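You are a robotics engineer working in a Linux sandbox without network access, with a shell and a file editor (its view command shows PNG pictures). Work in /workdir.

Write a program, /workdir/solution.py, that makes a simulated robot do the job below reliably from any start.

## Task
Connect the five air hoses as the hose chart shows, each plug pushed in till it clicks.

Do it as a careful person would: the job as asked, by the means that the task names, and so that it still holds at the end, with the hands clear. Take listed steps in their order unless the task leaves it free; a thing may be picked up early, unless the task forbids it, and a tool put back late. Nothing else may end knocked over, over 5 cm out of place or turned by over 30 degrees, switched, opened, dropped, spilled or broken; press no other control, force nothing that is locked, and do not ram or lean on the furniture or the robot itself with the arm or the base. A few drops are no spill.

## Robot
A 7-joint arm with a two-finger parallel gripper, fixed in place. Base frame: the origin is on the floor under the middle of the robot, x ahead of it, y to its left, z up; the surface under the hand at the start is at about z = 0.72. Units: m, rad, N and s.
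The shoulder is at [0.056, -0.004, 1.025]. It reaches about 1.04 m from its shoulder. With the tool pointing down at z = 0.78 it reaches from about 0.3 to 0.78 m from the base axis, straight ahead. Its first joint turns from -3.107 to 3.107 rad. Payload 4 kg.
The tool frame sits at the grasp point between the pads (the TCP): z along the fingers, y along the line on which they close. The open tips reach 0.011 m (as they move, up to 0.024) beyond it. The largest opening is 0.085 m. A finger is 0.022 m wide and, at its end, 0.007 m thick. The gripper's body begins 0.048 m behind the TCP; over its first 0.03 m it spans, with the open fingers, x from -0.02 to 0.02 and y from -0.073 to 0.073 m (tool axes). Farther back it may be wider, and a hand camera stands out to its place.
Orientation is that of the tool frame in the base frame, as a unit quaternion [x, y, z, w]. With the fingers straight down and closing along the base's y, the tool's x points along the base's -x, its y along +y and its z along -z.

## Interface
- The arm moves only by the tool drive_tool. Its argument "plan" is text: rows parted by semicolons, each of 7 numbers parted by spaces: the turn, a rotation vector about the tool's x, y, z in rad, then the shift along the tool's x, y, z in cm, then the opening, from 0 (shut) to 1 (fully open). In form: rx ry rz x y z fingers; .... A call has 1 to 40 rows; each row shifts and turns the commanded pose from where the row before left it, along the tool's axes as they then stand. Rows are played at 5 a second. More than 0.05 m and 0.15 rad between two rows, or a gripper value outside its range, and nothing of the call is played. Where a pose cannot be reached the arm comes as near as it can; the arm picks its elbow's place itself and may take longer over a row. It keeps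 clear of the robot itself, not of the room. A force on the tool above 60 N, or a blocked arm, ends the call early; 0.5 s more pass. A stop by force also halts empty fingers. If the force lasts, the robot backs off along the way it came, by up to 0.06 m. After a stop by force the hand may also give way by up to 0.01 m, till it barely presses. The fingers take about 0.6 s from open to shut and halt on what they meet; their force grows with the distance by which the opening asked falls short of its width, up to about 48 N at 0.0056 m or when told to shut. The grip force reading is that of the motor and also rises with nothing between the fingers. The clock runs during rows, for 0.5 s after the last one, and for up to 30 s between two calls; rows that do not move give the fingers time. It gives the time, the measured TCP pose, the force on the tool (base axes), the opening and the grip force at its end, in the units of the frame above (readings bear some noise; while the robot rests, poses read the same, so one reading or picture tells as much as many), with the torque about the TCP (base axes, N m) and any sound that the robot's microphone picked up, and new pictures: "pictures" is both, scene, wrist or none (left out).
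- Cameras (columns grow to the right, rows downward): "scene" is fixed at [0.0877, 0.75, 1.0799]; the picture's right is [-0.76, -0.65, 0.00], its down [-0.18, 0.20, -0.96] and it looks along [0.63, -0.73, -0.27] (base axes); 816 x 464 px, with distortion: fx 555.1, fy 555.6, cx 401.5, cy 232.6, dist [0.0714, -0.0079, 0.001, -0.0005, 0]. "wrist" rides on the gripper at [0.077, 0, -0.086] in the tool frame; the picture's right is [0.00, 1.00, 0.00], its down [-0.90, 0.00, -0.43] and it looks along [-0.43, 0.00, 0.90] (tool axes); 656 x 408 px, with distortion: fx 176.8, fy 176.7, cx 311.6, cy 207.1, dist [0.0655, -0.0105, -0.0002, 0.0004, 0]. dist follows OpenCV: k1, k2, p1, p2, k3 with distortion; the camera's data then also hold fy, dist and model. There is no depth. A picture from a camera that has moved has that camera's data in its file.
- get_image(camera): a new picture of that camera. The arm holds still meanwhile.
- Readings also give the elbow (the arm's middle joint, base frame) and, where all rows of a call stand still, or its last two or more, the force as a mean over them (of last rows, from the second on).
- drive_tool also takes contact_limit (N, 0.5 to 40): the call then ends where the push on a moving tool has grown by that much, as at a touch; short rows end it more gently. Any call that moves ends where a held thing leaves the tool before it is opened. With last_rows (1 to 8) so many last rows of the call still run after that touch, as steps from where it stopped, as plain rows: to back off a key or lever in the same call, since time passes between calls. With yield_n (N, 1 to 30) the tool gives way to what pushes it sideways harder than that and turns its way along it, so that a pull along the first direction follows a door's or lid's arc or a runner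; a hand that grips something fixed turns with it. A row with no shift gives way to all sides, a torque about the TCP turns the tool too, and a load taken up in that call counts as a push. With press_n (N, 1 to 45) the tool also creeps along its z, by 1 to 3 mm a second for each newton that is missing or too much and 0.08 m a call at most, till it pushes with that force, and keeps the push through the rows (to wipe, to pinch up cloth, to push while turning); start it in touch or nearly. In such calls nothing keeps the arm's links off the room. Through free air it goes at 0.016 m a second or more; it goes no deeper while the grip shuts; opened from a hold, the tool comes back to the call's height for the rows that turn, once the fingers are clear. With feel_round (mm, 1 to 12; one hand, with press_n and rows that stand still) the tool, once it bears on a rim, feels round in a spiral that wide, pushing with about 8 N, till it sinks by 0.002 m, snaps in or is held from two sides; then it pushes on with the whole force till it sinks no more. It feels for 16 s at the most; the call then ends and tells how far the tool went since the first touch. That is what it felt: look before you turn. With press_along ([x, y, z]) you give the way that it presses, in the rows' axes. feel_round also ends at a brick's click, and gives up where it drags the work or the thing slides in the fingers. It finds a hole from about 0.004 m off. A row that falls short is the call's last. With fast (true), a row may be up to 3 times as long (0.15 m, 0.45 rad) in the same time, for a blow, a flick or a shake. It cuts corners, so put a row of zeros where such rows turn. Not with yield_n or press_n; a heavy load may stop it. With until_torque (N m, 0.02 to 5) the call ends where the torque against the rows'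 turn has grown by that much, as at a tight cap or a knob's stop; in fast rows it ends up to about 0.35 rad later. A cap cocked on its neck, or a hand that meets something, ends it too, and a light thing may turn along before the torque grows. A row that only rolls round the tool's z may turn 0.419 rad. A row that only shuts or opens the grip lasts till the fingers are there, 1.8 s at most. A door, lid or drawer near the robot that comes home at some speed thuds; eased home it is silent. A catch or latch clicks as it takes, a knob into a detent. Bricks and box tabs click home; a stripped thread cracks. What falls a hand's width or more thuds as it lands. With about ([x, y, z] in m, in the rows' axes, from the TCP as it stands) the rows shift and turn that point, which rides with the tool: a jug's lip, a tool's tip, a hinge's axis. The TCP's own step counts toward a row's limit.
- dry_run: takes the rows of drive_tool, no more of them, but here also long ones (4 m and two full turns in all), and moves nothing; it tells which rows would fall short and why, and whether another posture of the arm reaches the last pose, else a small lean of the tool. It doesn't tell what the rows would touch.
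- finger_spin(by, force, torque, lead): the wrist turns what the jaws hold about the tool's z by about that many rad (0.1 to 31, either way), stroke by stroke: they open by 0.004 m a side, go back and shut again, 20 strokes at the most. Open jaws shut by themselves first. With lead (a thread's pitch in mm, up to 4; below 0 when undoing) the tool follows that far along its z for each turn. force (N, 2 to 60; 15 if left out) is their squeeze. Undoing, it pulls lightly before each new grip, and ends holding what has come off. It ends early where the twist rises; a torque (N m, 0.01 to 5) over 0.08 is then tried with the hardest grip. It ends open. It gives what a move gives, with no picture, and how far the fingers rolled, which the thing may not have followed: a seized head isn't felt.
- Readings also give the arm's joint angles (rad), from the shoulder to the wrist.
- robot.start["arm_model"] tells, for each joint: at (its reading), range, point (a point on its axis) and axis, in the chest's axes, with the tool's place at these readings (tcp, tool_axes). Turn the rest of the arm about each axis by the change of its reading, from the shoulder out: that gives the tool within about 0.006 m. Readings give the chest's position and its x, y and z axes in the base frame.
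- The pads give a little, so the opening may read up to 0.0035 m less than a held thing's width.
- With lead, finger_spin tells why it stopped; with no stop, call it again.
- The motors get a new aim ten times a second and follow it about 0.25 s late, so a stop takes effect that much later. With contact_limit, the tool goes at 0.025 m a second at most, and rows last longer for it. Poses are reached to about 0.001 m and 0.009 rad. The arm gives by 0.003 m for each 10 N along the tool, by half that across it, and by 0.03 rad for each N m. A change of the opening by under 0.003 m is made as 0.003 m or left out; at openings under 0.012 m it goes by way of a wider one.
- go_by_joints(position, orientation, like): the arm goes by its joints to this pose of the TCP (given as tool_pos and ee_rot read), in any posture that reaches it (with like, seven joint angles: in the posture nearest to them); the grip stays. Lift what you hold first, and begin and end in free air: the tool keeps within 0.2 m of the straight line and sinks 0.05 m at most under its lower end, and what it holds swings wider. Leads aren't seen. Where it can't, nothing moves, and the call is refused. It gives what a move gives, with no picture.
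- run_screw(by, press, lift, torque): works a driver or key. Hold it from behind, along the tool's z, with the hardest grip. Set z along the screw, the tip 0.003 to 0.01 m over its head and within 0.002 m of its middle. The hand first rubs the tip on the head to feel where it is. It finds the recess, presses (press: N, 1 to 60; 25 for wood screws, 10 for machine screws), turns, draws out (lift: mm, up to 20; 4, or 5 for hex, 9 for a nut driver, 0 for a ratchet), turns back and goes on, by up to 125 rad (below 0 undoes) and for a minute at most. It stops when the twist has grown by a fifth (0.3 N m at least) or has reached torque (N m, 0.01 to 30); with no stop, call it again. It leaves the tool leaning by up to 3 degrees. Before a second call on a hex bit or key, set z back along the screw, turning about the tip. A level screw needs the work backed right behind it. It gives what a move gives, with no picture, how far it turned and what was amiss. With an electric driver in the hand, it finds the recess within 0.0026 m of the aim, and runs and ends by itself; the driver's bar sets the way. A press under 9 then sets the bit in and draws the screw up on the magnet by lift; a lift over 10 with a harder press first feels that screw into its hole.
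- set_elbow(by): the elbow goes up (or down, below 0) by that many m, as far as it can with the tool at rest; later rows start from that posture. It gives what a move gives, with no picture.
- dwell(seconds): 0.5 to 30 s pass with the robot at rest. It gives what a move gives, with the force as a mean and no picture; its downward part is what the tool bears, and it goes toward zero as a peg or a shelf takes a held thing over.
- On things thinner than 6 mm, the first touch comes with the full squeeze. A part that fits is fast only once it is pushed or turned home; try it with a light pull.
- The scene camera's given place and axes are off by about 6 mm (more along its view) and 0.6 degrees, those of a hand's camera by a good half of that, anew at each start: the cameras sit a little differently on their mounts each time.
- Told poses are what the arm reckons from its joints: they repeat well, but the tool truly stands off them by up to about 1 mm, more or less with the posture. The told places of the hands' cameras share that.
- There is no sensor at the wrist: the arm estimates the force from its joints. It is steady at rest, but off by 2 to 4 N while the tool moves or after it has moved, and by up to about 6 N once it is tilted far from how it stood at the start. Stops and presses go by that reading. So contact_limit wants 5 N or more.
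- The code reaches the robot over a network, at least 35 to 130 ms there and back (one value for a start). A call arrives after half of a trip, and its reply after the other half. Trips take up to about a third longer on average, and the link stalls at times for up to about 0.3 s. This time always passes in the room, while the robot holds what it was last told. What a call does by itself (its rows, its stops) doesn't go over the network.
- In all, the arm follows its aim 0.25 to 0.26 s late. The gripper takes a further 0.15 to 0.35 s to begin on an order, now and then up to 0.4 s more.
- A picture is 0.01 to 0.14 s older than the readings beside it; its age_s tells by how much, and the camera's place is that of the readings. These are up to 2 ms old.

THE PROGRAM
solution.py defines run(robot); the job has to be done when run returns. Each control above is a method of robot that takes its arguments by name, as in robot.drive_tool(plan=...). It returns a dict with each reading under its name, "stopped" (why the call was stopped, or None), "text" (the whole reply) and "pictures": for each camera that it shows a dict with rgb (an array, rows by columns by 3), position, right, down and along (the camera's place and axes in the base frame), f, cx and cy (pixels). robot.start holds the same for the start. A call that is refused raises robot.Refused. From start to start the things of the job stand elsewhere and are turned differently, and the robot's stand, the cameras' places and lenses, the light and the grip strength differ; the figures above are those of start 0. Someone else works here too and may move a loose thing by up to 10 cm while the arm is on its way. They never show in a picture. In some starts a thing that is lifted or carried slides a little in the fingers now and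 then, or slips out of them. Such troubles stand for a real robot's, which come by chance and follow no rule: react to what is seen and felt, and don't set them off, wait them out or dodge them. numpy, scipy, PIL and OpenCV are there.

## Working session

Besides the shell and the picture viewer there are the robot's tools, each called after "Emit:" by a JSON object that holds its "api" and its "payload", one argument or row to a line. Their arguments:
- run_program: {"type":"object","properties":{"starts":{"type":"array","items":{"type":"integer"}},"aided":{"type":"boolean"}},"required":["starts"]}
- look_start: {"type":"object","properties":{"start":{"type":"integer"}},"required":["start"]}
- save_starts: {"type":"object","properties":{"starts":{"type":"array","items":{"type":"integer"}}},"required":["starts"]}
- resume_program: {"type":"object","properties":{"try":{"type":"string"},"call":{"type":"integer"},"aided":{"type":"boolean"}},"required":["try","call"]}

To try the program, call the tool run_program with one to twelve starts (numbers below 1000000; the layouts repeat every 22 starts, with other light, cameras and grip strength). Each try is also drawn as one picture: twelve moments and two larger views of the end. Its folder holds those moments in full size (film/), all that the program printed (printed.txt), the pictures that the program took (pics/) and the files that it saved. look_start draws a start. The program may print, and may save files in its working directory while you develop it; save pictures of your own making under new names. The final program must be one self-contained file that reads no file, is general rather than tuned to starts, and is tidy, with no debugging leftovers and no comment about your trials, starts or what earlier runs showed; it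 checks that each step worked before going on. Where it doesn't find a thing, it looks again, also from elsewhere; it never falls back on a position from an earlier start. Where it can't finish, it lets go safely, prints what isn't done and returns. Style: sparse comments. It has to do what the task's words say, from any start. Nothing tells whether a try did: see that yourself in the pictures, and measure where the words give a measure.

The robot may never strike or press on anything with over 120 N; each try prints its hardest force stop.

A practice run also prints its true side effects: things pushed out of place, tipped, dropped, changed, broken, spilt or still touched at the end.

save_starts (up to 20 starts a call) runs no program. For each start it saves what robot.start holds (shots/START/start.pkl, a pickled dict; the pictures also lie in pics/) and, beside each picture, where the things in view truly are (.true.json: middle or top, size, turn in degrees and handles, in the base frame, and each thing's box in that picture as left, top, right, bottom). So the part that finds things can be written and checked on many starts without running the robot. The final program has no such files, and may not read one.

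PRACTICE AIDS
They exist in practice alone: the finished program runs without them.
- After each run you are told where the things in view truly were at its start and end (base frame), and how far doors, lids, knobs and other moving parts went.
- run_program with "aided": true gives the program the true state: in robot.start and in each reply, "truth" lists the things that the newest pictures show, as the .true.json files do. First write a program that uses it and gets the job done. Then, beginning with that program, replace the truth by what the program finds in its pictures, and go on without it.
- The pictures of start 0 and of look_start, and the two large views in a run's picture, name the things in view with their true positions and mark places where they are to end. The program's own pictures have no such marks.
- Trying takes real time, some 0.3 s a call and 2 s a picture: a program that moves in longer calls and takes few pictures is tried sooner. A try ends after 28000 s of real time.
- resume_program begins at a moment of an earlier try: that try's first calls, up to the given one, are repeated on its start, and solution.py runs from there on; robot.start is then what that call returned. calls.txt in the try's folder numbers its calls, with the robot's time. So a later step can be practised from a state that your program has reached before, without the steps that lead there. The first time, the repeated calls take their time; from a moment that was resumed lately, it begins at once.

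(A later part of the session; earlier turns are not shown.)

Emit:
{"api": "run_program", "payload": {
  "starts": [5016,5017,5018,5019,5020,5021,5022,5023,5024,5025,5026,5027],
  "aided": false
}}

```text
start 5016: the program ran to its end; ended at 742 s after 301 calls; force stops 0; side effects: none; picture: runs/028_start5016/film.png
truly, at the start (base frame, m): black air hose middle [0.699, 0.413, 0.724]; black hose plug middle [0.561, 0.422, 0.727], turned -93.0 degrees; black hose plug middle [0.837, 0.407, 0.727], turned 87.0 degrees; yellow air hose middle [0.715, 0.296, 0.724]; yellow hose plug middle [0.57, 0.265, 0.727], turned -79.0 degrees; yellow hose plug middle [0.861, 0.324, 0.727], turned 101.0 degrees; red air hose middle [0.646, 0.358, 0.724]; red hose plug middle [0.497, 0.352, 0.727], turned -88.0 degrees; red hose plug middle [0.794, 0.365, 0.727], turned 92.0 degrees; green air hose middle [0.746, -0.281, 0.724]; green hose plug middle [0.613, -0.243, 0.727], turned -106.0 degrees; green hose plug middle [0.88, -0.319, 0.727], turned 74.0 degrees; blue air hose middle [0.614, -0.312, 0.726]; blue hose plug middle [0.49, -0.373, 0.728], turned -65.0 degrees; blue hose plug middle [0.736, -0.246, 0.728], turned 119.0 degrees
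truly, at the end (base frame, m): black air hose middle [0.55, 0.058, 0.765]; black hose plug middle [0.622, 0.118, 0.76], turned 91.0 degrees; black hose plug middle [0.622, -0.008, 0.76], turned 89.0 degrees; yellow air hose middle [0.557, 0.16, 0.752]; yellow hose plug middle [0.622, 0.25, 0.76], turned 91.0 degrees; yellow hose plug middle [0.622, 0.065, 0.76], turned 89.0 degrees; red air hose middle [0.55, 0.114, 0.758]; red hose plug middle [0.622, 0.19, 0.76], turned 91.0 degrees; red hose plug middle [0.622, 0.029, 0.76], turned 88.0 degrees; green air hose middle [0.548, -0.077, 0.756]; green hose plug middle [0.622, -0.133, 0.76], turned 90.0 degrees; green hose plug middle [0.622, -0.044, 0.76], turned 89.0 degrees; blue air hose middle [0.548, -0.139, 0.766]; blue hose plug middle [0.622, -0.08, 0.76], turned -89.0 degrees; blue hose plug middle [0.622, -0.197, 0.76], turned -91.0 degrees; hose chart middle [0.902, 0.034, 0.853], turned -97.0 degrees
truly, parts that move: card tray right inner wall turns from 90 (shut) to 0 (open) degrees: 0 at the start, 0 to 0 on the way, 0 at the end; card tray right wall top turns from 90 (shut) to 0 (open) degrees: 0 at the start, 0 to 0 on the way, 0 at the end

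start 5017: the program ran to its end; ended at 739 s after 286 calls; force stops 0; side effects: none; picture: runs/028_start5017/film.png
truly, at the start (base frame, m): black air hose middle [0.113, 0.637, 0.724]; black hose plug middle [0.016, 0.538, 0.727], turned -44.0 degrees; black hose plug middle [0.206, 0.739, 0.727], turned 137.0 degrees; yellow air hose middle [0.225, 0.601, 0.73]; yellow hose plug middle [0.122, 0.494, 0.728], turned -59.0 degrees; yellow hose plug middle [0.32, 0.716, 0.728], turned 146.0 degrees; red air hose middle [0.134, 0.507, 0.727]; red hose plug middle [0.206, 0.379, 0.728], turned -162.0 degrees; red hose plug middle [0.031, 0.611, 0.728], turned 47.0 degrees; green air hose middle [0.735, 0.177, 0.724]; green hose plug middle [0.643, 0.073, 0.727], turned -42.0 degrees; green hose plug middle [0.826, 0.281, 0.727], turned 139.0 degrees; blue air hose middle [0.69, 0.117, 0.729]; blue hose plug middle [0.57, 0.047, 0.727], turned 122.0 degrees; blue hose plug middle [0.81, 0.186, 0.727], turned -62.0 degrees
truly, at the end (base frame, m): black air hose middle [0.312, 0.324, 0.763]; black hose plug middle [0.321, 0.417, 0.76], turned 136.0 degrees; black hose plug middle [0.41, 0.328, 0.76], turned 134.0 degrees; yellow air hose middle [0.246, 0.399, 0.755]; yellow hose plug middle [0.228, 0.51, 0.76], turned 137.0 degrees; yellow hose plug middle [0.359, 0.379, 0.76], turned 133.0 degrees; red air hose middle [0.273, 0.362, 0.757]; red hose plug middle [0.384, 0.353, 0.76], turned 134.0 degrees; red hose plug middle [0.271, 0.468, 0.76], turned 136.0 degrees; green air hose middle [0.408, 0.223, 0.759]; green hose plug middle [0.499, 0.24, 0.76], turned 135.0 degrees; green hose plug middle [0.436, 0.303, 0.76], turned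 135.0 degrees; blue air hose middle [0.451, 0.181, 0.76]; blue hose plug middle [0.543, 0.194, 0.76], turned -47.0 degrees; blue hose plug middle [0.461, 0.277, 0.76], turned -44.0 degrees
truly, parts that move: card tray right inner wall turns from 90 (shut) to 0 (open) degrees: 0 at the start, 0 to 0 on the way, 0 at the end

start 5018: the program ran to its end; ended at 728 s after 290 calls; force stops 0; side effects: none; picture: runs/028_start5018/film.png
truly, at the start (base frame, m): black air hose middle [0.58, 0.456, 0.724]; black hose plug middle [0.441, 0.457, 0.727], turned -90.0 degrees; black hose plug middle [0.718, 0.456, 0.727], turned 90.0 degrees; yellow air hose middle [0.587, 0.319, 0.725]; yellow hose plug middle [0.442, 0.288, 0.727], turned -79.0 degrees; yellow hose plug middle [0.732, 0.351, 0.733], turned 103.0 degrees; red air hose middle [0.683, 0.358, 0.724]; red hose plug middle [0.54, 0.396, 0.727], turned -108.0 degrees; red hose plug middle [0.83, 0.333, 0.727], turned 83.0 degrees; green air hose middle [0.695, -0.269, 0.724]; green hose plug middle [0.561, -0.302, 0.727], turned -76.0 degrees; green hose plug middle [0.829, -0.235, 0.727], turned 104.0 degrees; blue air hose middle [0.577, -0.242, 0.724]; blue hose plug middle [0.438, -0.239, 0.727], turned -91.0 degrees; blue hose plug middle [0.715, -0.243, 0.727], turned 89.0 degrees
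truly, at the end (base frame, m): black air hose middle [0.5, 0.109, 0.764]; black hose plug middle [0.572, 0.168, 0.76], turned 91.0 degrees; black hose plug middle [0.571, 0.042, 0.76], turned 90.0 degrees; yellow air hose middle [0.506, 0.211, 0.752]; yellow hose plug middle [0.572, 0.3, 0.76], turned 91.0 degrees; yellow hose plug middle [0.571, 0.115, 0.76], turned 88.0 degrees; red air hose middle [0.5, 0.163, 0.758]; red hose plug middle [0.572, 0.24, 0.76], turned 91.0 degrees; red hose plug middle [0.572, 0.078, 0.76], turned 89.0 degrees; green air hose middle [0.496, -0.03, 0.756]; green hose plug middle [0.572, -0.083, 0.76], turned 90.0 degrees; green hose plug middle [0.572, 0.006, 0.76], turned 90.0 degrees; blue air hose middle [0.499, -0.084, 0.756]; blue hose plug middle [0.572, -0.147, 0.76], turned 89.0 degrees; blue hose plug middle [0.572, -0.03, 0.76], turned 89.0 degrees; hose chart middle [0.802, 0.074, 0.853], turned -84.0 degrees
truly, parts that move: card tray right inner wall turns from 90 (shut) to 0 (open) degrees: 0 at the start, 0 to 0 on the way, 0 at the end; card tray right wall top turns from 90 (shut) to 0 (open) degrees: 0 at the start, 0 to 0 on the way, 0 at the end; card tray right front ear turns from 90 (shut) to 0 (open) degrees: 0 at the start, 0 to 0 on the way, 0 at the end; card tray right outer wall turns from 90 (shut) to 0 (open) degrees: 0 at the start, 0 to 0 on the way, 0 at the end

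start 5019: the program ran to its end; ended at 773 s after 304 calls; force stops 0; side effects: none; picture: runs/028_start5019/film.png
truly, at the start (base frame, m): black air hose middle [0.249, 0.735, 0.727]; black hose plug middle [0.127, 0.67, 0.728], turned -63.0 degrees; black hose plug middle [0.37, 0.803, 0.728], turned 119.0 degrees; yellow air hose middle [0.245, 0.732, 0.724]; yellow hose plug middle [0.179, 0.6, 0.727], turned -30.0 degrees; yellow hose plug middle [0.305, 0.868, 0.727], turned 158.0 degrees; red air hose middle [0.164, 0.724, 0.724]; red hose plug middle [0.097, 0.592, 0.727], turned -30.0 degrees; red hose plug middle [0.217, 0.863, 0.727], turned 162.0 degrees; green air hose middle [0.739, 0.291, 0.724]; green hose plug middle [0.672, 0.17, 0.727], turned -29.0 degrees; green hose plug middle [0.806, 0.413, 0.727], turned 152.0 degrees; blue air hose middle [0.69, 0.23, 0.727]; blue hose plug middle [0.572, 0.158, 0.728], turned -55.0 degrees; blue hose plug middle [0.816, 0.288, 0.728], turned 111.0 degrees
truly, at the end (base frame, m): black air hose middle [0.313, 0.392, 0.761]; black hose plug middle [0.321, 0.487, 0.76], turned 136.0 degrees; black hose plug middle [0.41, 0.399, 0.76], turned 147.0 degrees; yellow air hose middle [0.246, 0.471, 0.761]; yellow hose plug middle [0.228, 0.581, 0.76], turned 137.0 degrees; yellow hose plug middle [0.359, 0.45, 0.76], turned 134.0 degrees; red air hose middle [0.274, 0.433, 0.753]; red hose plug middle [0.271, 0.539, 0.76], turned 136.0 degrees; red hose plug middle [0.385, 0.425, 0.76], turned 135.0 degrees; green air hose middle [0.408, 0.294, 0.757]; green hose plug middle [0.499, 0.311, 0.76], turned 135.0 degrees; green hose plug middle [0.436, 0.374, 0.76], turned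 136.0 degrees; blue air hose middle [0.447, 0.259, 0.756]; blue hose plug middle [0.544, 0.265, 0.76], turned 134.0 degrees; blue hose plug middle [0.461, 0.348, 0.76], turned 135.0 degrees; hose chart middle [0.534, 0.614, 0.853], turned -38.0 degrees
truly, parts that move: card tray right inner wall turns from 90 (shut) to 0 (open) degrees: 0 at the start, 0 to 0 on the way, 0 at the end

start 5020: the program ran to its end; ended at 739 s after 296 calls; force stops 0; side effects: none; picture: runs/028_start5020/film.png
truly, at the start (base frame, m): black air hose middle [0.053, 0.647, 0.724]; black hose plug middle [-0.04, 0.544, 0.727], turned -42.0 degrees; black hose plug middle [0.144, 0.751, 0.727], turned 138.0 degrees; yellow air hose middle [0.155, 0.569, 0.724]; yellow hose plug middle [0.037, 0.479, 0.727], turned -53.0 degrees; yellow hose plug middle [0.274, 0.658, 0.727], turned 127.0 degrees; red air hose middle [0.232, 0.667, 0.724]; red hose plug middle [0.105, 0.589, 0.727], turned -58.0 degrees; red hose plug middle [0.358, 0.744, 0.727], turned 122.0 degrees; green air hose middle [0.584, 0.231, 0.724]; green hose plug middle [0.484, 0.135, 0.727], turned -46.0 degrees; green hose plug middle [0.685, 0.326, 0.727], turned 133.0 degrees; blue air hose middle [0.538, 0.137, 0.724]; blue hose plug middle [0.45, 0.029, 0.727], turned -39.0 degrees; blue hose plug middle [0.623, 0.245, 0.727], turned 141.0 degrees; hose chart middle [0.545, 0.557, 0.853], turned -46.0 degrees
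truly, at the end (base frame, m): black air hose middle [0.241, 0.323, 0.764]; black hose plug middle [0.25, 0.417, 0.76], turned 136.0 degrees; black hose plug middle [0.339, 0.328, 0.76], turned 134.0 degrees; yellow air hose middle [0.175, 0.401, 0.751]; yellow hose plug middle [0.158, 0.511, 0.76], turned 136.0 degrees; yellow hose plug middle [0.288, 0.379, 0.76], turned 134.0 degrees; red air hose middle [0.202, 0.363, 0.757]; red hose plug middle [0.2, 0.468, 0.76], turned 136.0 degrees; red hose plug middle [0.314, 0.354, 0.76], turned 134.0 degrees; green air hose middle [0.335, 0.228, 0.752]; green hose plug middle [0.428, 0.24, 0.76], turned 134.0 degrees; green hose plug middle [0.364, 0.302, 0.76], turned 133.0 degrees; blue air hose middle [0.377, 0.188, 0.761]; blue hose plug middle [0.473, 0.195, 0.76], turned 134.0 degrees; blue hose plug middle [0.391, 0.277, 0.76], turned 136.0 degrees; hose chart middle [0.545, 0.557, 0.853], turned -46.0 degrees
truly, parts that move: card tray right inner wall turns from 90 (shut) to 0 (open) degrees: 0 at the start, 0 to 0 on the way, 0 at the end; card tray right wall top turns from 90 (shut) to 0 (open) degrees: 0 at the start, 0 to 0 on the way, 0 at the end

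start 5021: the program ran to its end; ended at 760 s after 303 calls; force stops 0; side effects: none; picture: runs/028_start5021/film.png
truly, at the start (base frame, m): black air hose middle [0.217, 0.573, 0.724]; black hose plug middle [0.118, 0.476, 0.727], turned -46.0 degrees; black hose plug middle [0.315, 0.671, 0.727], turned 133.0 degrees; yellow air hose middle [0.252, 0.448, 0.725]; yellow hose plug middle [0.13, 0.363, 0.727], turned -53.0 degrees; yellow hose plug middle [0.378, 0.526, 0.728], turned 120.0 degrees; red air hose middle [0.244, 0.48, 0.726]; red hose plug middle [0.21, 0.336, 0.728], turned 168.0 degrees; red hose plug middle [0.287, 0.623, 0.728], turned -19.0 degrees; green air hose middle [0.744, 0.015, 0.724]; green hose plug middle [0.655, -0.091, 0.727], turned -40.0 degrees; green hose plug middle [0.833, 0.121, 0.727], turned 140.0 degrees; blue air hose middle [0.737, 0.102, 0.724]; blue hose plug middle [0.652, -0.008, 0.727], turned -37.0 degrees; hose chart middle [0.621, 0.365, 0.853], turned -48.0 degrees
truly, at the end (base frame, m): black air hose middle [0.346, 0.22, 0.762]; black hose plug middle [0.446, 0.222, 0.76], turned 134.0 degrees; black hose plug middle [0.357, 0.311, 0.76], turned 136.0 degrees; yellow air hose middle [0.28, 0.296, 0.757]; yellow hose plug middle [0.264, 0.404, 0.76], turned 136.0 degrees; yellow hose plug middle [0.395, 0.273, 0.76], turned 134.0 degrees; red air hose middle [0.316, 0.251, 0.757]; red hose plug middle [0.42, 0.248, 0.76], turned -46.0 degrees; red hose plug middle [0.306, 0.362, 0.76], turned -44.0 degrees; green air hose middle [0.443, 0.116, 0.757]; green hose plug middle [0.533, 0.133, 0.76], turned 135.0 degrees; green hose plug middle [0.471, 0.196, 0.76], turned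 135.0 degrees; blue air hose middle [0.483, 0.081, 0.757]; blue hose plug middle [0.579, 0.089, 0.76], turned 135.0 degrees; blue hose plug middle [0.496, 0.171, 0.76], turned 134.0 degrees; hose chart middle [0.621, 0.365, 0.853], turned -48.0 degrees
truly, parts that move: card tray right inner wall turns from 90 (shut) to 0 (open) degrees: 0 at the start, 0 to 0 on the way, 0 at the end; card tray right wall top turns from 90 (shut) to 0 (open) degrees: 0 at the start, 0 to 0 on the way, 0 at the end; card tray right front ear turns from 90 (shut) to 0 (open) degrees: 0 at the start, 0 to 0 on the way, 0 at the end; card tray right back ear turns from 90 (shut) to 0 (open) degrees: 0 at the start, 0 to 0 on the way, 0 at the end

start 5022: the program ran to its end; ended at 707 s after 290 calls; force stops 0; side effects: none; picture: runs/028_start5022/film.png
truly, at the start (base frame, m): black air hose middle [0.532, 0.24, 0.727]; black hose plug middle [0.408, 0.299, 0.728], turned -120.0 degrees; black hose plug middle [0.665, 0.203, 0.728], turned 80.0 degrees; yellow air hose middle [0.452, 0.159, 0.724]; yellow hose plug middle [0.305, 0.145, 0.727], turned -85.0 degrees; yellow hose plug middle [0.6, 0.173, 0.727], turned 95.0 degrees; red air hose middle [0.455, 0.247, 0.724]; red hose plug middle [0.308, 0.225, 0.727], turned -81.0 degrees; red hose plug middle [0.602, 0.269, 0.727], turned 98.0 degrees; green air hose middle [0.465, -0.439, 0.727]; green hose plug middle [0.336, -0.491, 0.728], turned -68.0 degrees; green hose plug middle [0.593, -0.386, 0.728], turned 112.0 degrees; blue air hose middle [0.476, -0.446, 0.724]; blue hose plug middle [0.34, -0.417, 0.727], turned -101.0 degrees; blue hose plug middle [0.612, -0.471, 0.727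], turned 79.0 degrees; hose chart middle [0.656, -0.136, 0.853], turned -87.0 degrees
truly, at the end (base frame, m): black air hose middle [0.351, -0.093, 0.762]; black hose plug middle [0.422, -0.158, 0.76], turned -91.0 degrees; black hose plug middle [0.422, -0.032, 0.76], turned 90.0 degrees; yellow air hose middle [0.357, 0.01, 0.752]; yellow hose plug middle [0.422, 0.1, 0.76], turned 91.0 degrees; yellow hose plug middle [0.422, -0.086, 0.76], turned 89.0 degrees; red air hose middle [0.35, -0.036, 0.758]; red hose plug middle [0.422, -0.122, 0.76], turned 89.0 degrees; red hose plug middle [0.421, 0.04, 0.76], turned 91.0 degrees; green air hose middle [0.346, -0.239, 0.765]; green hose plug middle [0.422, -0.283, 0.76], turned -90.0 degrees; green hose plug middle [0.422, -0.194, 0.76], turned -90.0 degrees; blue air hose middle [0.349, -0.284, 0.757]; blue hose plug middle [0.422, -0.347, 0.76], turned 90.0 degrees; blue hose plug middle [0.422, -0.23, 0.76], turned 90.0 degrees; hose chart middle [0.656, -0.136, 0.853], turned -87.0 degrees
truly, parts that move: card tray right inner wall turns from 90 (shut) to 0 (open) degrees: 0 at the start, 0 to 0 on the way, 0 at the end; card tray right wall top turns from 90 (shut) to 0 (open) degrees: 0 at the start, 0 to 0 on the way, 0 at the end; card tray right front ear turns from 90 (shut) to 0 (open) degrees: 0 at the start, 0 to 0 on the way, 0 at the end; card tray right outer wall turns from 90 (shut) to 0 (open) degrees: 0 at the start, 0 to 0 on the way, 0 at the end

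start 5023: the program ran to its end; ended at 716 s after 292 calls; force stops 0; side effects: none; picture: runs/028_start5023/film.png
truly, at the start (base frame, m): black air hose middle [0.112, 0.74, 0.724]; black hose plug middle [0.011, 0.645, 0.727], turned -46.0 degrees; black hose plug middle [0.211, 0.836, 0.727], turned 134.0 degrees; yellow air hose middle [0.154, 0.628, 0.724]; yellow hose plug middle [0.042, 0.531, 0.727], turned -49.0 degrees; yellow hose plug middle [0.266, 0.727, 0.727], turned 132.0 degrees; red air hose middle [0.156, 0.689, 0.724]; red hose plug middle [0.03, 0.61, 0.727], turned -58.0 degrees; red hose plug middle [0.281, 0.768, 0.727], turned 122.0 degrees; green air hose middle [0.617, 0.268, 0.724]; green hose plug middle [0.538, 0.155, 0.727], turned -37.0 degrees; green hose plug middle [0.691, 0.385, 0.727], turned 148.0 degrees; blue air hose middle [0.611, 0.232, 0.729]; blue hose plug middle [0.494, 0.156, 0.728], turned 122.0 degrees; blue hose plug middle [0.729, 0.305, 0.728], turned -58.0 degrees
truly, at the end (base frame, m): black air hose middle [0.242, 0.395, 0.763]; black hose plug middle [0.251, 0.488, 0.76], turned 136.0 degrees; black hose plug middle [0.34, 0.399, 0.76], turned 135.0 degrees; yellow air hose middle [0.175, 0.472, 0.751]; yellow hose plug middle [0.157, 0.58, 0.76], turned 136.0 degrees; yellow hose plug middle [0.288, 0.45, 0.76], turned 134.0 degrees; red air hose middle [0.203, 0.433, 0.757]; red hose plug middle [0.2, 0.539, 0.76], turned 136.0 degrees; red hose plug middle [0.314, 0.425, 0.76], turned 134.0 degrees; green air hose middle [0.338, 0.293, 0.76]; green hose plug middle [0.428, 0.31, 0.76], turned 135.0 degrees; green hose plug middle [0.365, 0.373, 0.76], turned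 136.0 degrees; blue air hose middle [0.381, 0.252, 0.758]; blue hose plug middle [0.473, 0.266, 0.76], turned -46.0 degrees; blue hose plug middle [0.391, 0.348, 0.76], turned -45.0 degrees
truly, parts that move: card tray right inner wall turns from 90 (shut) to 0 (open) degrees: 0 at the start, 0 to 0 on the way, 0 at the end

start 5024: the program ran to its end; ended at 785 s after 318 calls; force stops 0; side effects: none; picture: runs/028_start5024/film.png
truly, at the start (base frame, m): black air hose middle [0.702, 0.439, 0.724]; black hose plug middle [0.571, 0.485, 0.727], turned -108.0 degrees; black hose plug middle [0.833, 0.394, 0.727], turned 70.0 degrees; yellow air hose middle [0.619, 0.364, 0.724]; yellow hose plug middle [0.47, 0.369, 0.727], turned -92.0 degrees; yellow hose plug middle [0.767, 0.357, 0.727], turned 88.0 degrees; red air hose middle [0.633, 0.375, 0.727]; red hose plug middle [0.49, 0.419, 0.728], turned -106.0 degrees; red hose plug middle [0.771, 0.323, 0.728], turned 68.0 degrees; green air hose middle [0.71, -0.187, 0.724]; green hose plug middle [0.572, -0.199, 0.727], turned -85.0 degrees; green hose plug middle [0.848, -0.176, 0.727], turned 95.0 degrees; blue air hose middle [0.618, -0.233, 0.724]; blue hose plug middle [0.48, -0.221, 0.727], turned -94.0 degrees; blue hose plug middle [0.756, -0.242, 0.727], turned 86.0 degrees
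truly, at the end (base frame, m): black air hose middle [0.5, 0.109, 0.763]; black hose plug middle [0.572, 0.168, 0.76], turned 91.0 degrees; black hose plug middle [0.572, 0.042, 0.76], turned 90.0 degrees; yellow air hose middle [0.507, 0.21, 0.755]; yellow hose plug middle [0.572, 0.3, 0.76], turned 91.0 degrees; yellow hose plug middle [0.572, 0.114, 0.76], turned 89.0 degrees; red air hose middle [0.5, 0.16, 0.755]; red hose plug middle [0.572, 0.24, 0.76], turned 91.0 degrees; red hose plug middle [0.571, 0.078, 0.76], turned 90.0 degrees; green air hose middle [0.499, -0.026, 0.752]; green hose plug middle [0.572, -0.083, 0.76], turned 89.0 degrees; green hose plug middle [0.572, 0.006, 0.76], turned 88.0 degrees; blue air hose middle [0.499, -0.083, 0.76]; blue hose plug middle [0.572, -0.147, 0.76], turned 89.0 degrees; blue hose plug middle [0.572, -0.03, 0.76], turned 91.0 degrees
truly, parts that move: card tray right inner wall turns from 90 (shut) to 0 (open) degrees: 0 at the start, 0 to 0 on the way, 0 at the end; card tray right wall top turns from 90 (shut) to 0 (open) degrees: 0 at the start, 0 to 0 on the way, 0 at the end
Setback with the green hose: the fingers met something

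start 5025: the program ran to its end; ended at 722 s after 291 calls; force stops 0; side effects: none; picture: runs/028_start5025/film.png
truly, at the start (base frame, m): black air hose middle [0.136, 0.596, 0.724]; black hose plug middle [0.035, 0.501, 0.727], turned -46.0 degrees; black hose plug middle [0.236, 0.692, 0.727], turned 134.0 degrees; yellow air hose middle [0.243, 0.517, 0.724]; yellow hose plug middle [0.128, 0.424, 0.727], turned -52.0 degrees; yellow hose plug middle [0.359, 0.61, 0.727], turned 129.0 degrees; red air hose middle [0.223, 0.575, 0.724]; red hose plug middle [0.102, 0.489, 0.727], turned -55.0 degrees; red hose plug middle [0.345, 0.66, 0.727], turned 125.0 degrees; green air hose middle [0.784, 0.167, 0.724]; green hose plug middle [0.711, 0.048, 0.727], turned -31.0 degrees; green hose plug middle [0.855, 0.285, 0.727], turned 149.0 degrees; blue air hose middle [0.645, 0.175, 0.724]; blue hose plug middle [0.522, 0.111, 0.727], turned -62.0 degrees; blue hose plug middle [0.767, 0.241, 0.727], turned 118.0 degrees; hose chart middle [0.613, 0.495, 0.853], turned -44.0 degrees
truly, at the end (base frame, m): black air hose middle [0.346, 0.291, 0.761]; black hose plug middle [0.446, 0.293, 0.76], turned 134.0 degrees; black hose plug middle [0.357, 0.382, 0.76], turned 134.0 degrees; yellow air hose middle [0.281, 0.366, 0.752]; yellow hose plug middle [0.264, 0.475, 0.76], turned 136.0 degrees; yellow hose plug middle [0.394, 0.344, 0.76], turned 133.0 degrees; red air hose middle [0.308, 0.329, 0.757]; red hose plug middle [0.306, 0.432, 0.76], turned 136.0 degrees; red hose plug middle [0.42, 0.319, 0.76], turned 135.0 degrees; green air hose middle [0.443, 0.188, 0.756]; green hose plug middle [0.534, 0.205, 0.76], turned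 135.0 degrees; green hose plug middle [0.471, 0.267, 0.76], turned 135.0 degrees; blue air hose middle [0.483, 0.153, 0.756]; blue hose plug middle [0.579, 0.159, 0.76], turned 134.0 degrees; blue hose plug middle [0.497, 0.242, 0.76], turned 134.0 degrees; hose chart middle [0.613, 0.495, 0.853], turned -44.0 degrees
truly, parts that move: card tray right inner wall turns from 90 (shut) to 0 (open) degrees: 0 at the start, 0 to 0 on the way, 0 at the end; card tray right wall top turns from 90 (shut) to 0 (open) degrees: 0 at the start, 0 to 0 on the way, 0 at the end; card tray right front ear turns from 90 (shut) to 0 (open) degrees: 0 at the start, 0 to 0 on the way, 0 at the end

start 5026: the program ran to its end; ended at 740 s after 299 calls; force stops 0; side effects: none; picture: runs/028_start5026/film.png
truly, at the start (base frame, m): black air hose middle [0.432, 0.319, 0.724]; black hose plug middle [0.293, 0.324, 0.727], turned -92.0 degrees; black hose plug middle [0.57, 0.315, 0.727], turned 88.0 degrees; yellow air hose middle [0.553, 0.242, 0.724]; yellow hose plug middle [0.415, 0.189, 0.727], turned -70.0 degrees; yellow hose plug middle [0.692, 0.294, 0.727], turned 110.0 degrees; red air hose middle [0.579, 0.206, 0.728]; red hose plug middle [0.436, 0.249, 0.728], turned 73.0 degrees; red hose plug middle [0.723, 0.168, 0.727], turned -106.0 degrees; green air hose middle [0.508, -0.461, 0.724]; green hose plug middle [0.369, -0.46, 0.727], turned -90.0 degrees; green hose plug middle [0.646, -0.461, 0.727], turned 90.0 degrees; blue air hose middle [0.454, -0.391, 0.724]; blue hose plug middle [0.315, -0.393, 0.727], turned -89.0 degrees; blue hose plug middle [0.592, -0.386, 0.727], turned 91.0 degrees; hose chart middle [0.766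, -0.178, 0.853], turned -88.0 degrees
truly, at the end (base frame, m): black air hose middle [0.35, -0.041, 0.757]; black hose plug middle [0.422, -0.108, 0.76], turned 90.0 degrees; black hose plug middle [0.422, 0.018, 0.76], turned 90.0 degrees; yellow air hose middle [0.357, 0.059, 0.761]; yellow hose plug middle [0.422, 0.15, 0.76], turned 91.0 degrees; yellow hose plug middle [0.422, -0.036, 0.76], turned 89.0 degrees; red air hose middle [0.35, 0.01, 0.757]; red hose plug middle [0.422, 0.09, 0.76], turned -90.0 degrees; red hose plug middle [0.422, -0.072, 0.76], turned 88.0 degrees; green air hose middle [0.346, -0.181, 0.757]; green hose plug middle [0.421, -0.233, 0.76], turned 90.0 degrees; green hose plug middle [0.422, -0.144, 0.76], turned 91.0 degrees; blue air hose middle [0.349, -0.234, 0.756]; blue hose plug middle [0.422, -0.297, 0.76], turned 89.0 degrees; blue hose plug middle [0.422, -0.18, 0.76], turned 89.0 degrees
truly, parts that move: card tray right inner wall turns from 90 (shut) to 0 (open) degrees: 0 at the start, 0 to 0 on the way, 0 at the end

start 5027: the program ran to its end; ended at 728 s after 290 calls; force stops 0; side effects: none; picture: runs/028_start5027/film.png
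truly, at the start (base frame, m): black air hose middle [0.196, 0.591, 0.724]; black hose plug middle [0.128, 0.47, 0.727], turned -29.0 degrees; black hose plug middle [0.261, 0.713, 0.727], turned 153.0 degrees; yellow air hose middle [0.248, 0.522, 0.724]; yellow hose plug middle [0.13, 0.431, 0.727], turned -52.0 degrees; yellow hose plug middle [0.366, 0.613, 0.727], turned 128.0 degrees; red air hose middle [0.233, 0.635, 0.729]; red hose plug middle [0.093, 0.585, 0.727], turned 111.0 degrees; red hose plug middle [0.37, 0.692, 0.728], turned -73.0 degrees; green air hose middle [0.702, 0.042, 0.724]; green hose plug middle [0.602, -0.053, 0.727], turned -49.0 degrees; green hose plug middle [0.793, 0.146, 0.727], turned 141.0 degrees; blue air hose middle [0.707, 0.159, 0.724]; blue hose plug middle [0.591, 0.085, 0.727], turned -61.0 degrees; blue hose plug middle [0.81, 0.25, 0.727], turned 135.0 degrees; hose chart middle [0.632, 0.47, 0.853], turned -41.0 degrees
truly, at the end (base frame, m): black air hose middle [0.347, 0.289, 0.757]; black hose plug middle [0.446, 0.293, 0.76], turned 135.0 degrees; black hose plug middle [0.356, 0.381, 0.76], turned 136.0 degrees; yellow air hose middle [0.281, 0.365, 0.76]; yellow hose plug middle [0.263, 0.475, 0.76], turned 136.0 degrees; yellow hose plug middle [0.395, 0.344, 0.76], turned 134.0 degrees; red air hose middle [0.31, 0.326, 0.756]; red hose plug middle [0.306, 0.433, 0.76], turned -46.0 degrees; red hose plug middle [0.419, 0.318, 0.76], turned 133.0 degrees; green air hose middle [0.443, 0.188, 0.757]; green hose plug middle [0.534, 0.205, 0.76], turned 135.0 degrees; green hose plug middle [0.471, 0.267, 0.76], turned 135.0 degrees; blue air hose middle [0.483, 0.152, 0.756]; blue hose plug middle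 [0.579, 0.159, 0.76], turned 134.0 degrees; blue hose plug middle [0.497, 0.242, 0.76], turned 134.0 degrees; hose chart middle [0.632, 0.47, 0.853], turned -41.0 degrees
truly, parts that move: card tray right inner wall turns from 90 (shut) to 0 (open) degrees: 0 at the start, 0 to 0 on the way, 0 at the end; card tray right wall top turns from 90 (shut) to 0 (open) degrees: 0 at the start, 0 to 0 on the way, 0 at the end; card tray right outer wall turns from 90 (shut) to 0 (open) degrees: 0 at the start, 0 to 0 on the way, 0 at the end; card tray right front ear turns from 90 (shut) to 0 (open) degrees: 0 at the start, 0 to 0 on the way, 0 at the end; card tray right back ear turns from 90 (shut) to 0 (open) degrees: 0 at the start, 0 to 0 on the way, 0 at the end
```

View /workdir/runs/028_start5019/film.png

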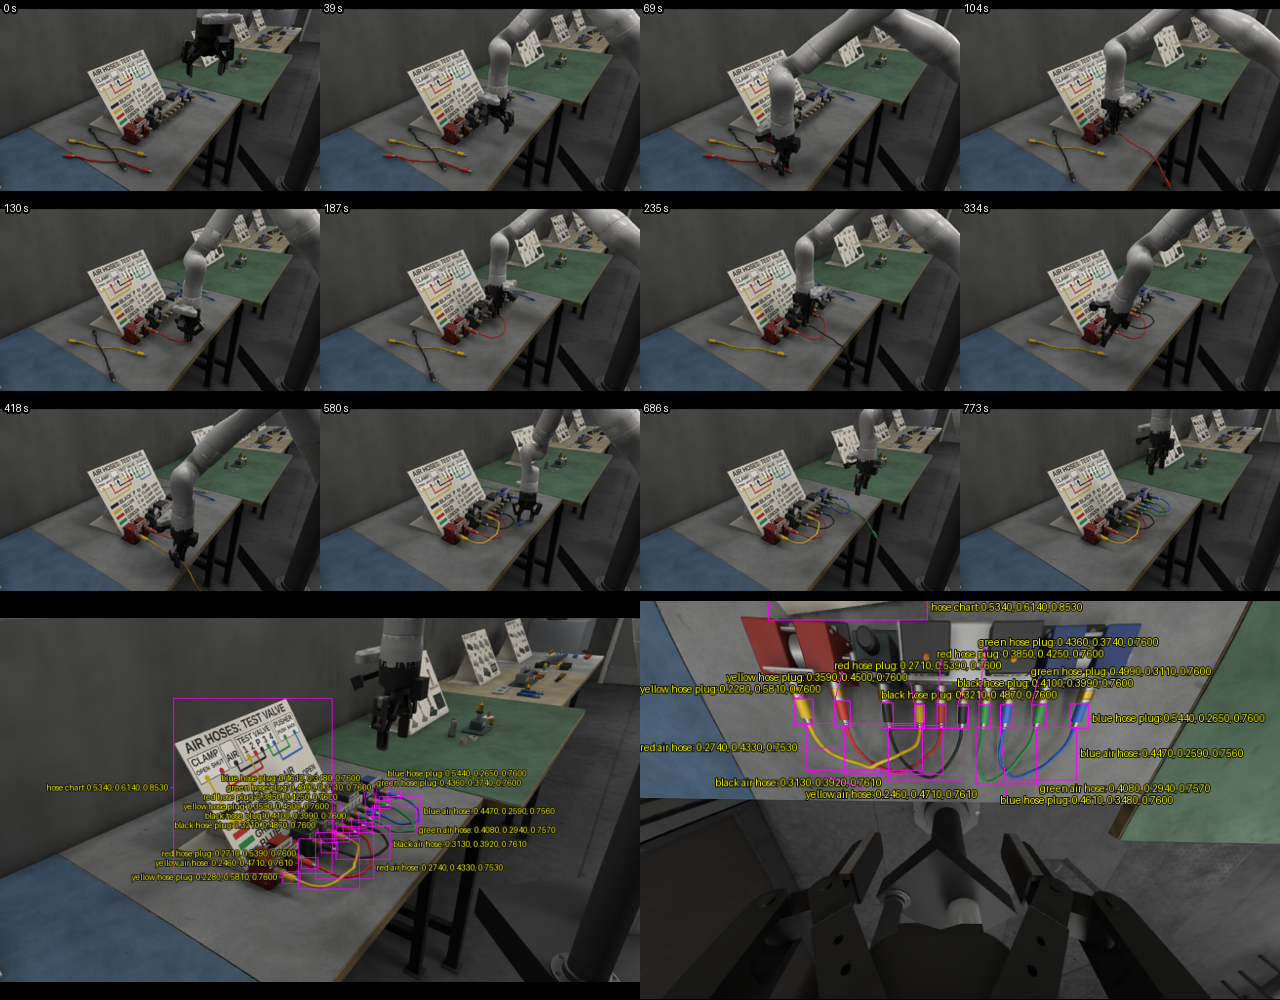

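```bash
cd /workdir && ls runs/028_start5019/pics | grep png | tail -9 | tr '\n' ' '; ls runs/028_start5019/film; for d in runs/028_start*; do echo "$d snaps=$(grep -c -i 'snap' $d/calls.txt) left=$(grep -c 'left the tool' $d/calls.txt) thud=$(grep -c -i 'thud' $d/calls.txt) printed=[$(cat $d/printed.txt | tr '\n' '|')]"; done; head -c 1200 runs/028_start5024/calls.txt
```

```text
330_wrist.png 334_wrist.png 335_wrist.png 348_wrist.png 349_wrist.png 351_wrist.png 352_wrist.png 353_wrist.png 354_wrist.png 00_0s.png
01_39s.png
02_69s.png
03_104s.png
04_130s.png
05_187s.png
06_235s.png
07_334s.png
08_418s.png
09_580s.png
10_686s.png
11_773s.png
runs/028_start5016 snaps=0 left=0 thud=0 printed=[]
runs/028_start5017 snaps=0 left=0 thud=0 printed=[]
runs/028_start5018 snaps=0 left=0 thud=0 printed=[]
runs/028_start5019 snaps=0 left=0 thud=0 printed=[]
runs/028_start5020 snaps=0 left=0 thud=0 printed=[]
runs/028_start5021 snaps=0 left=0 thud=0 printed=[]
runs/028_start5022 snaps=0 left=0 thud=0 printed=[]
runs/028_start5023 snaps=0 left=0 thud=0 printed=[]
runs/028_start5024 snaps=0 left=0 thud=0 printed=[Setback with the green hose: the fingers met something|]
runs/028_start5025 snaps=0 left=0 thud=0 printed=[]
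runs/028_start5026 snaps=0 left=0 thud=0 printed=[]
runs/028_start5027 snaps=0 left=0 thud=0 printed=[]
1 3.0 s drive_tool
2 6.2 s drive_tool
3 9.0 s drive_tool
4 11.9 s drive_tool
5 13.1 s drive_tool
6 15.8 s drive_tool
7 17.2 s drive_tool
8 18.6 s drive_tool
9 20.8 s drive_tool
10 23.0 s drive_tool
11 28.4 s drive_tool
12 30.6 s drive_tool
13 32.8 s drive_tool
14 34.4 s drive_tool
15 36.0 s drive_tool
16 44.5 s drive_tool
17 46.6 s drive_tool
18 54.1 s drive_tool
19 56.7 s drive_tool
20 59.4 s drive_tool
21 61.6 s drive_tool
22 63.1 s drive_tool
23 66.3 s drive_tool
24 73.3 s drive_tool
25 75.9 s drive_tool
26 77.0 s drive_tool
27 78.6 s drive_tool
28 80.5 s drive_tool
29 82.5 s drive_tool
30 84.3 s drive_tool
31 86.0 s drive_tool
32 87.8 s drive_tool
33 90.4 s drive_tool
34 93.1 s drive_tool
35 95.7 s drive_tool
36 97.1 s drive_tool
37 98.8 s drive_tool
38 100.8 s drive_tool
39 107.6 s drive_tool
40 109.6 s drive_tool
41 111.8 s drive_tool
42 113.8 s drive_tool
43 118.0 s drive_tool
44 119.8 s drive_tool
45 121.3 s drive_tool
46 123.3 s drive_tool
47 124.9 s drive_tool
48 127.5 s drive_tool
49 129.5 s drive_tool
50 131.7 s drive_tool
51 134.5 s drive_tool
52 136.4 s drive_tool
53 138.4 s drive_tool
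54 141.2 s drive_tool
55 143.2 s drive_tool
56 145.2 s drive_tool
57 148.3 s drive_
```

```bash
cd /workdir && python3 - <<'EOF'
import cv2, numpy as np, glob
ims=[cv2.imread(f'runs/028_start5019/pics/{k}_wrist.png') for k in (351,352)]
out=[cv2.resize(im[60:230,170:450],None,fx=3,fy=3,interpolation=cv2.INTER_CUBIC) for im in ims]
out=[np.clip(o*1.5,0,255).astype(np.uint8) for o in out]
cv2.imwrite('v/a.png',np.hstack(out))
print([f.split('/')[-1][:3] for f in sorted(glob.glob('runs/028_start5024/pics/*wrist.png'))])
EOF
```

```text
['000', '001', '008', '009', '011', '012', '013', '015', '017', '018', '019', '021', '022', '024', '025', '030', '038', '055', '070', '074', '078', '081', '085', '098', '100', '101', '105', '111', '125', '138', '141', '145', '148', '152', '153', '165', '166', '168', '171', '177', '189', '201', '204', '208', '211', '224', '225', '226', '230', '234', '235', '236', '242', '243', '244', '245', '246', '247', '248', '249', '250', '254', '260', '272', '284', '287', '290', '294', '305', '306', '308', '311', '316', '329', '341', '344', '347', '350', '363', '364', '365', '366', '367', '368']
```

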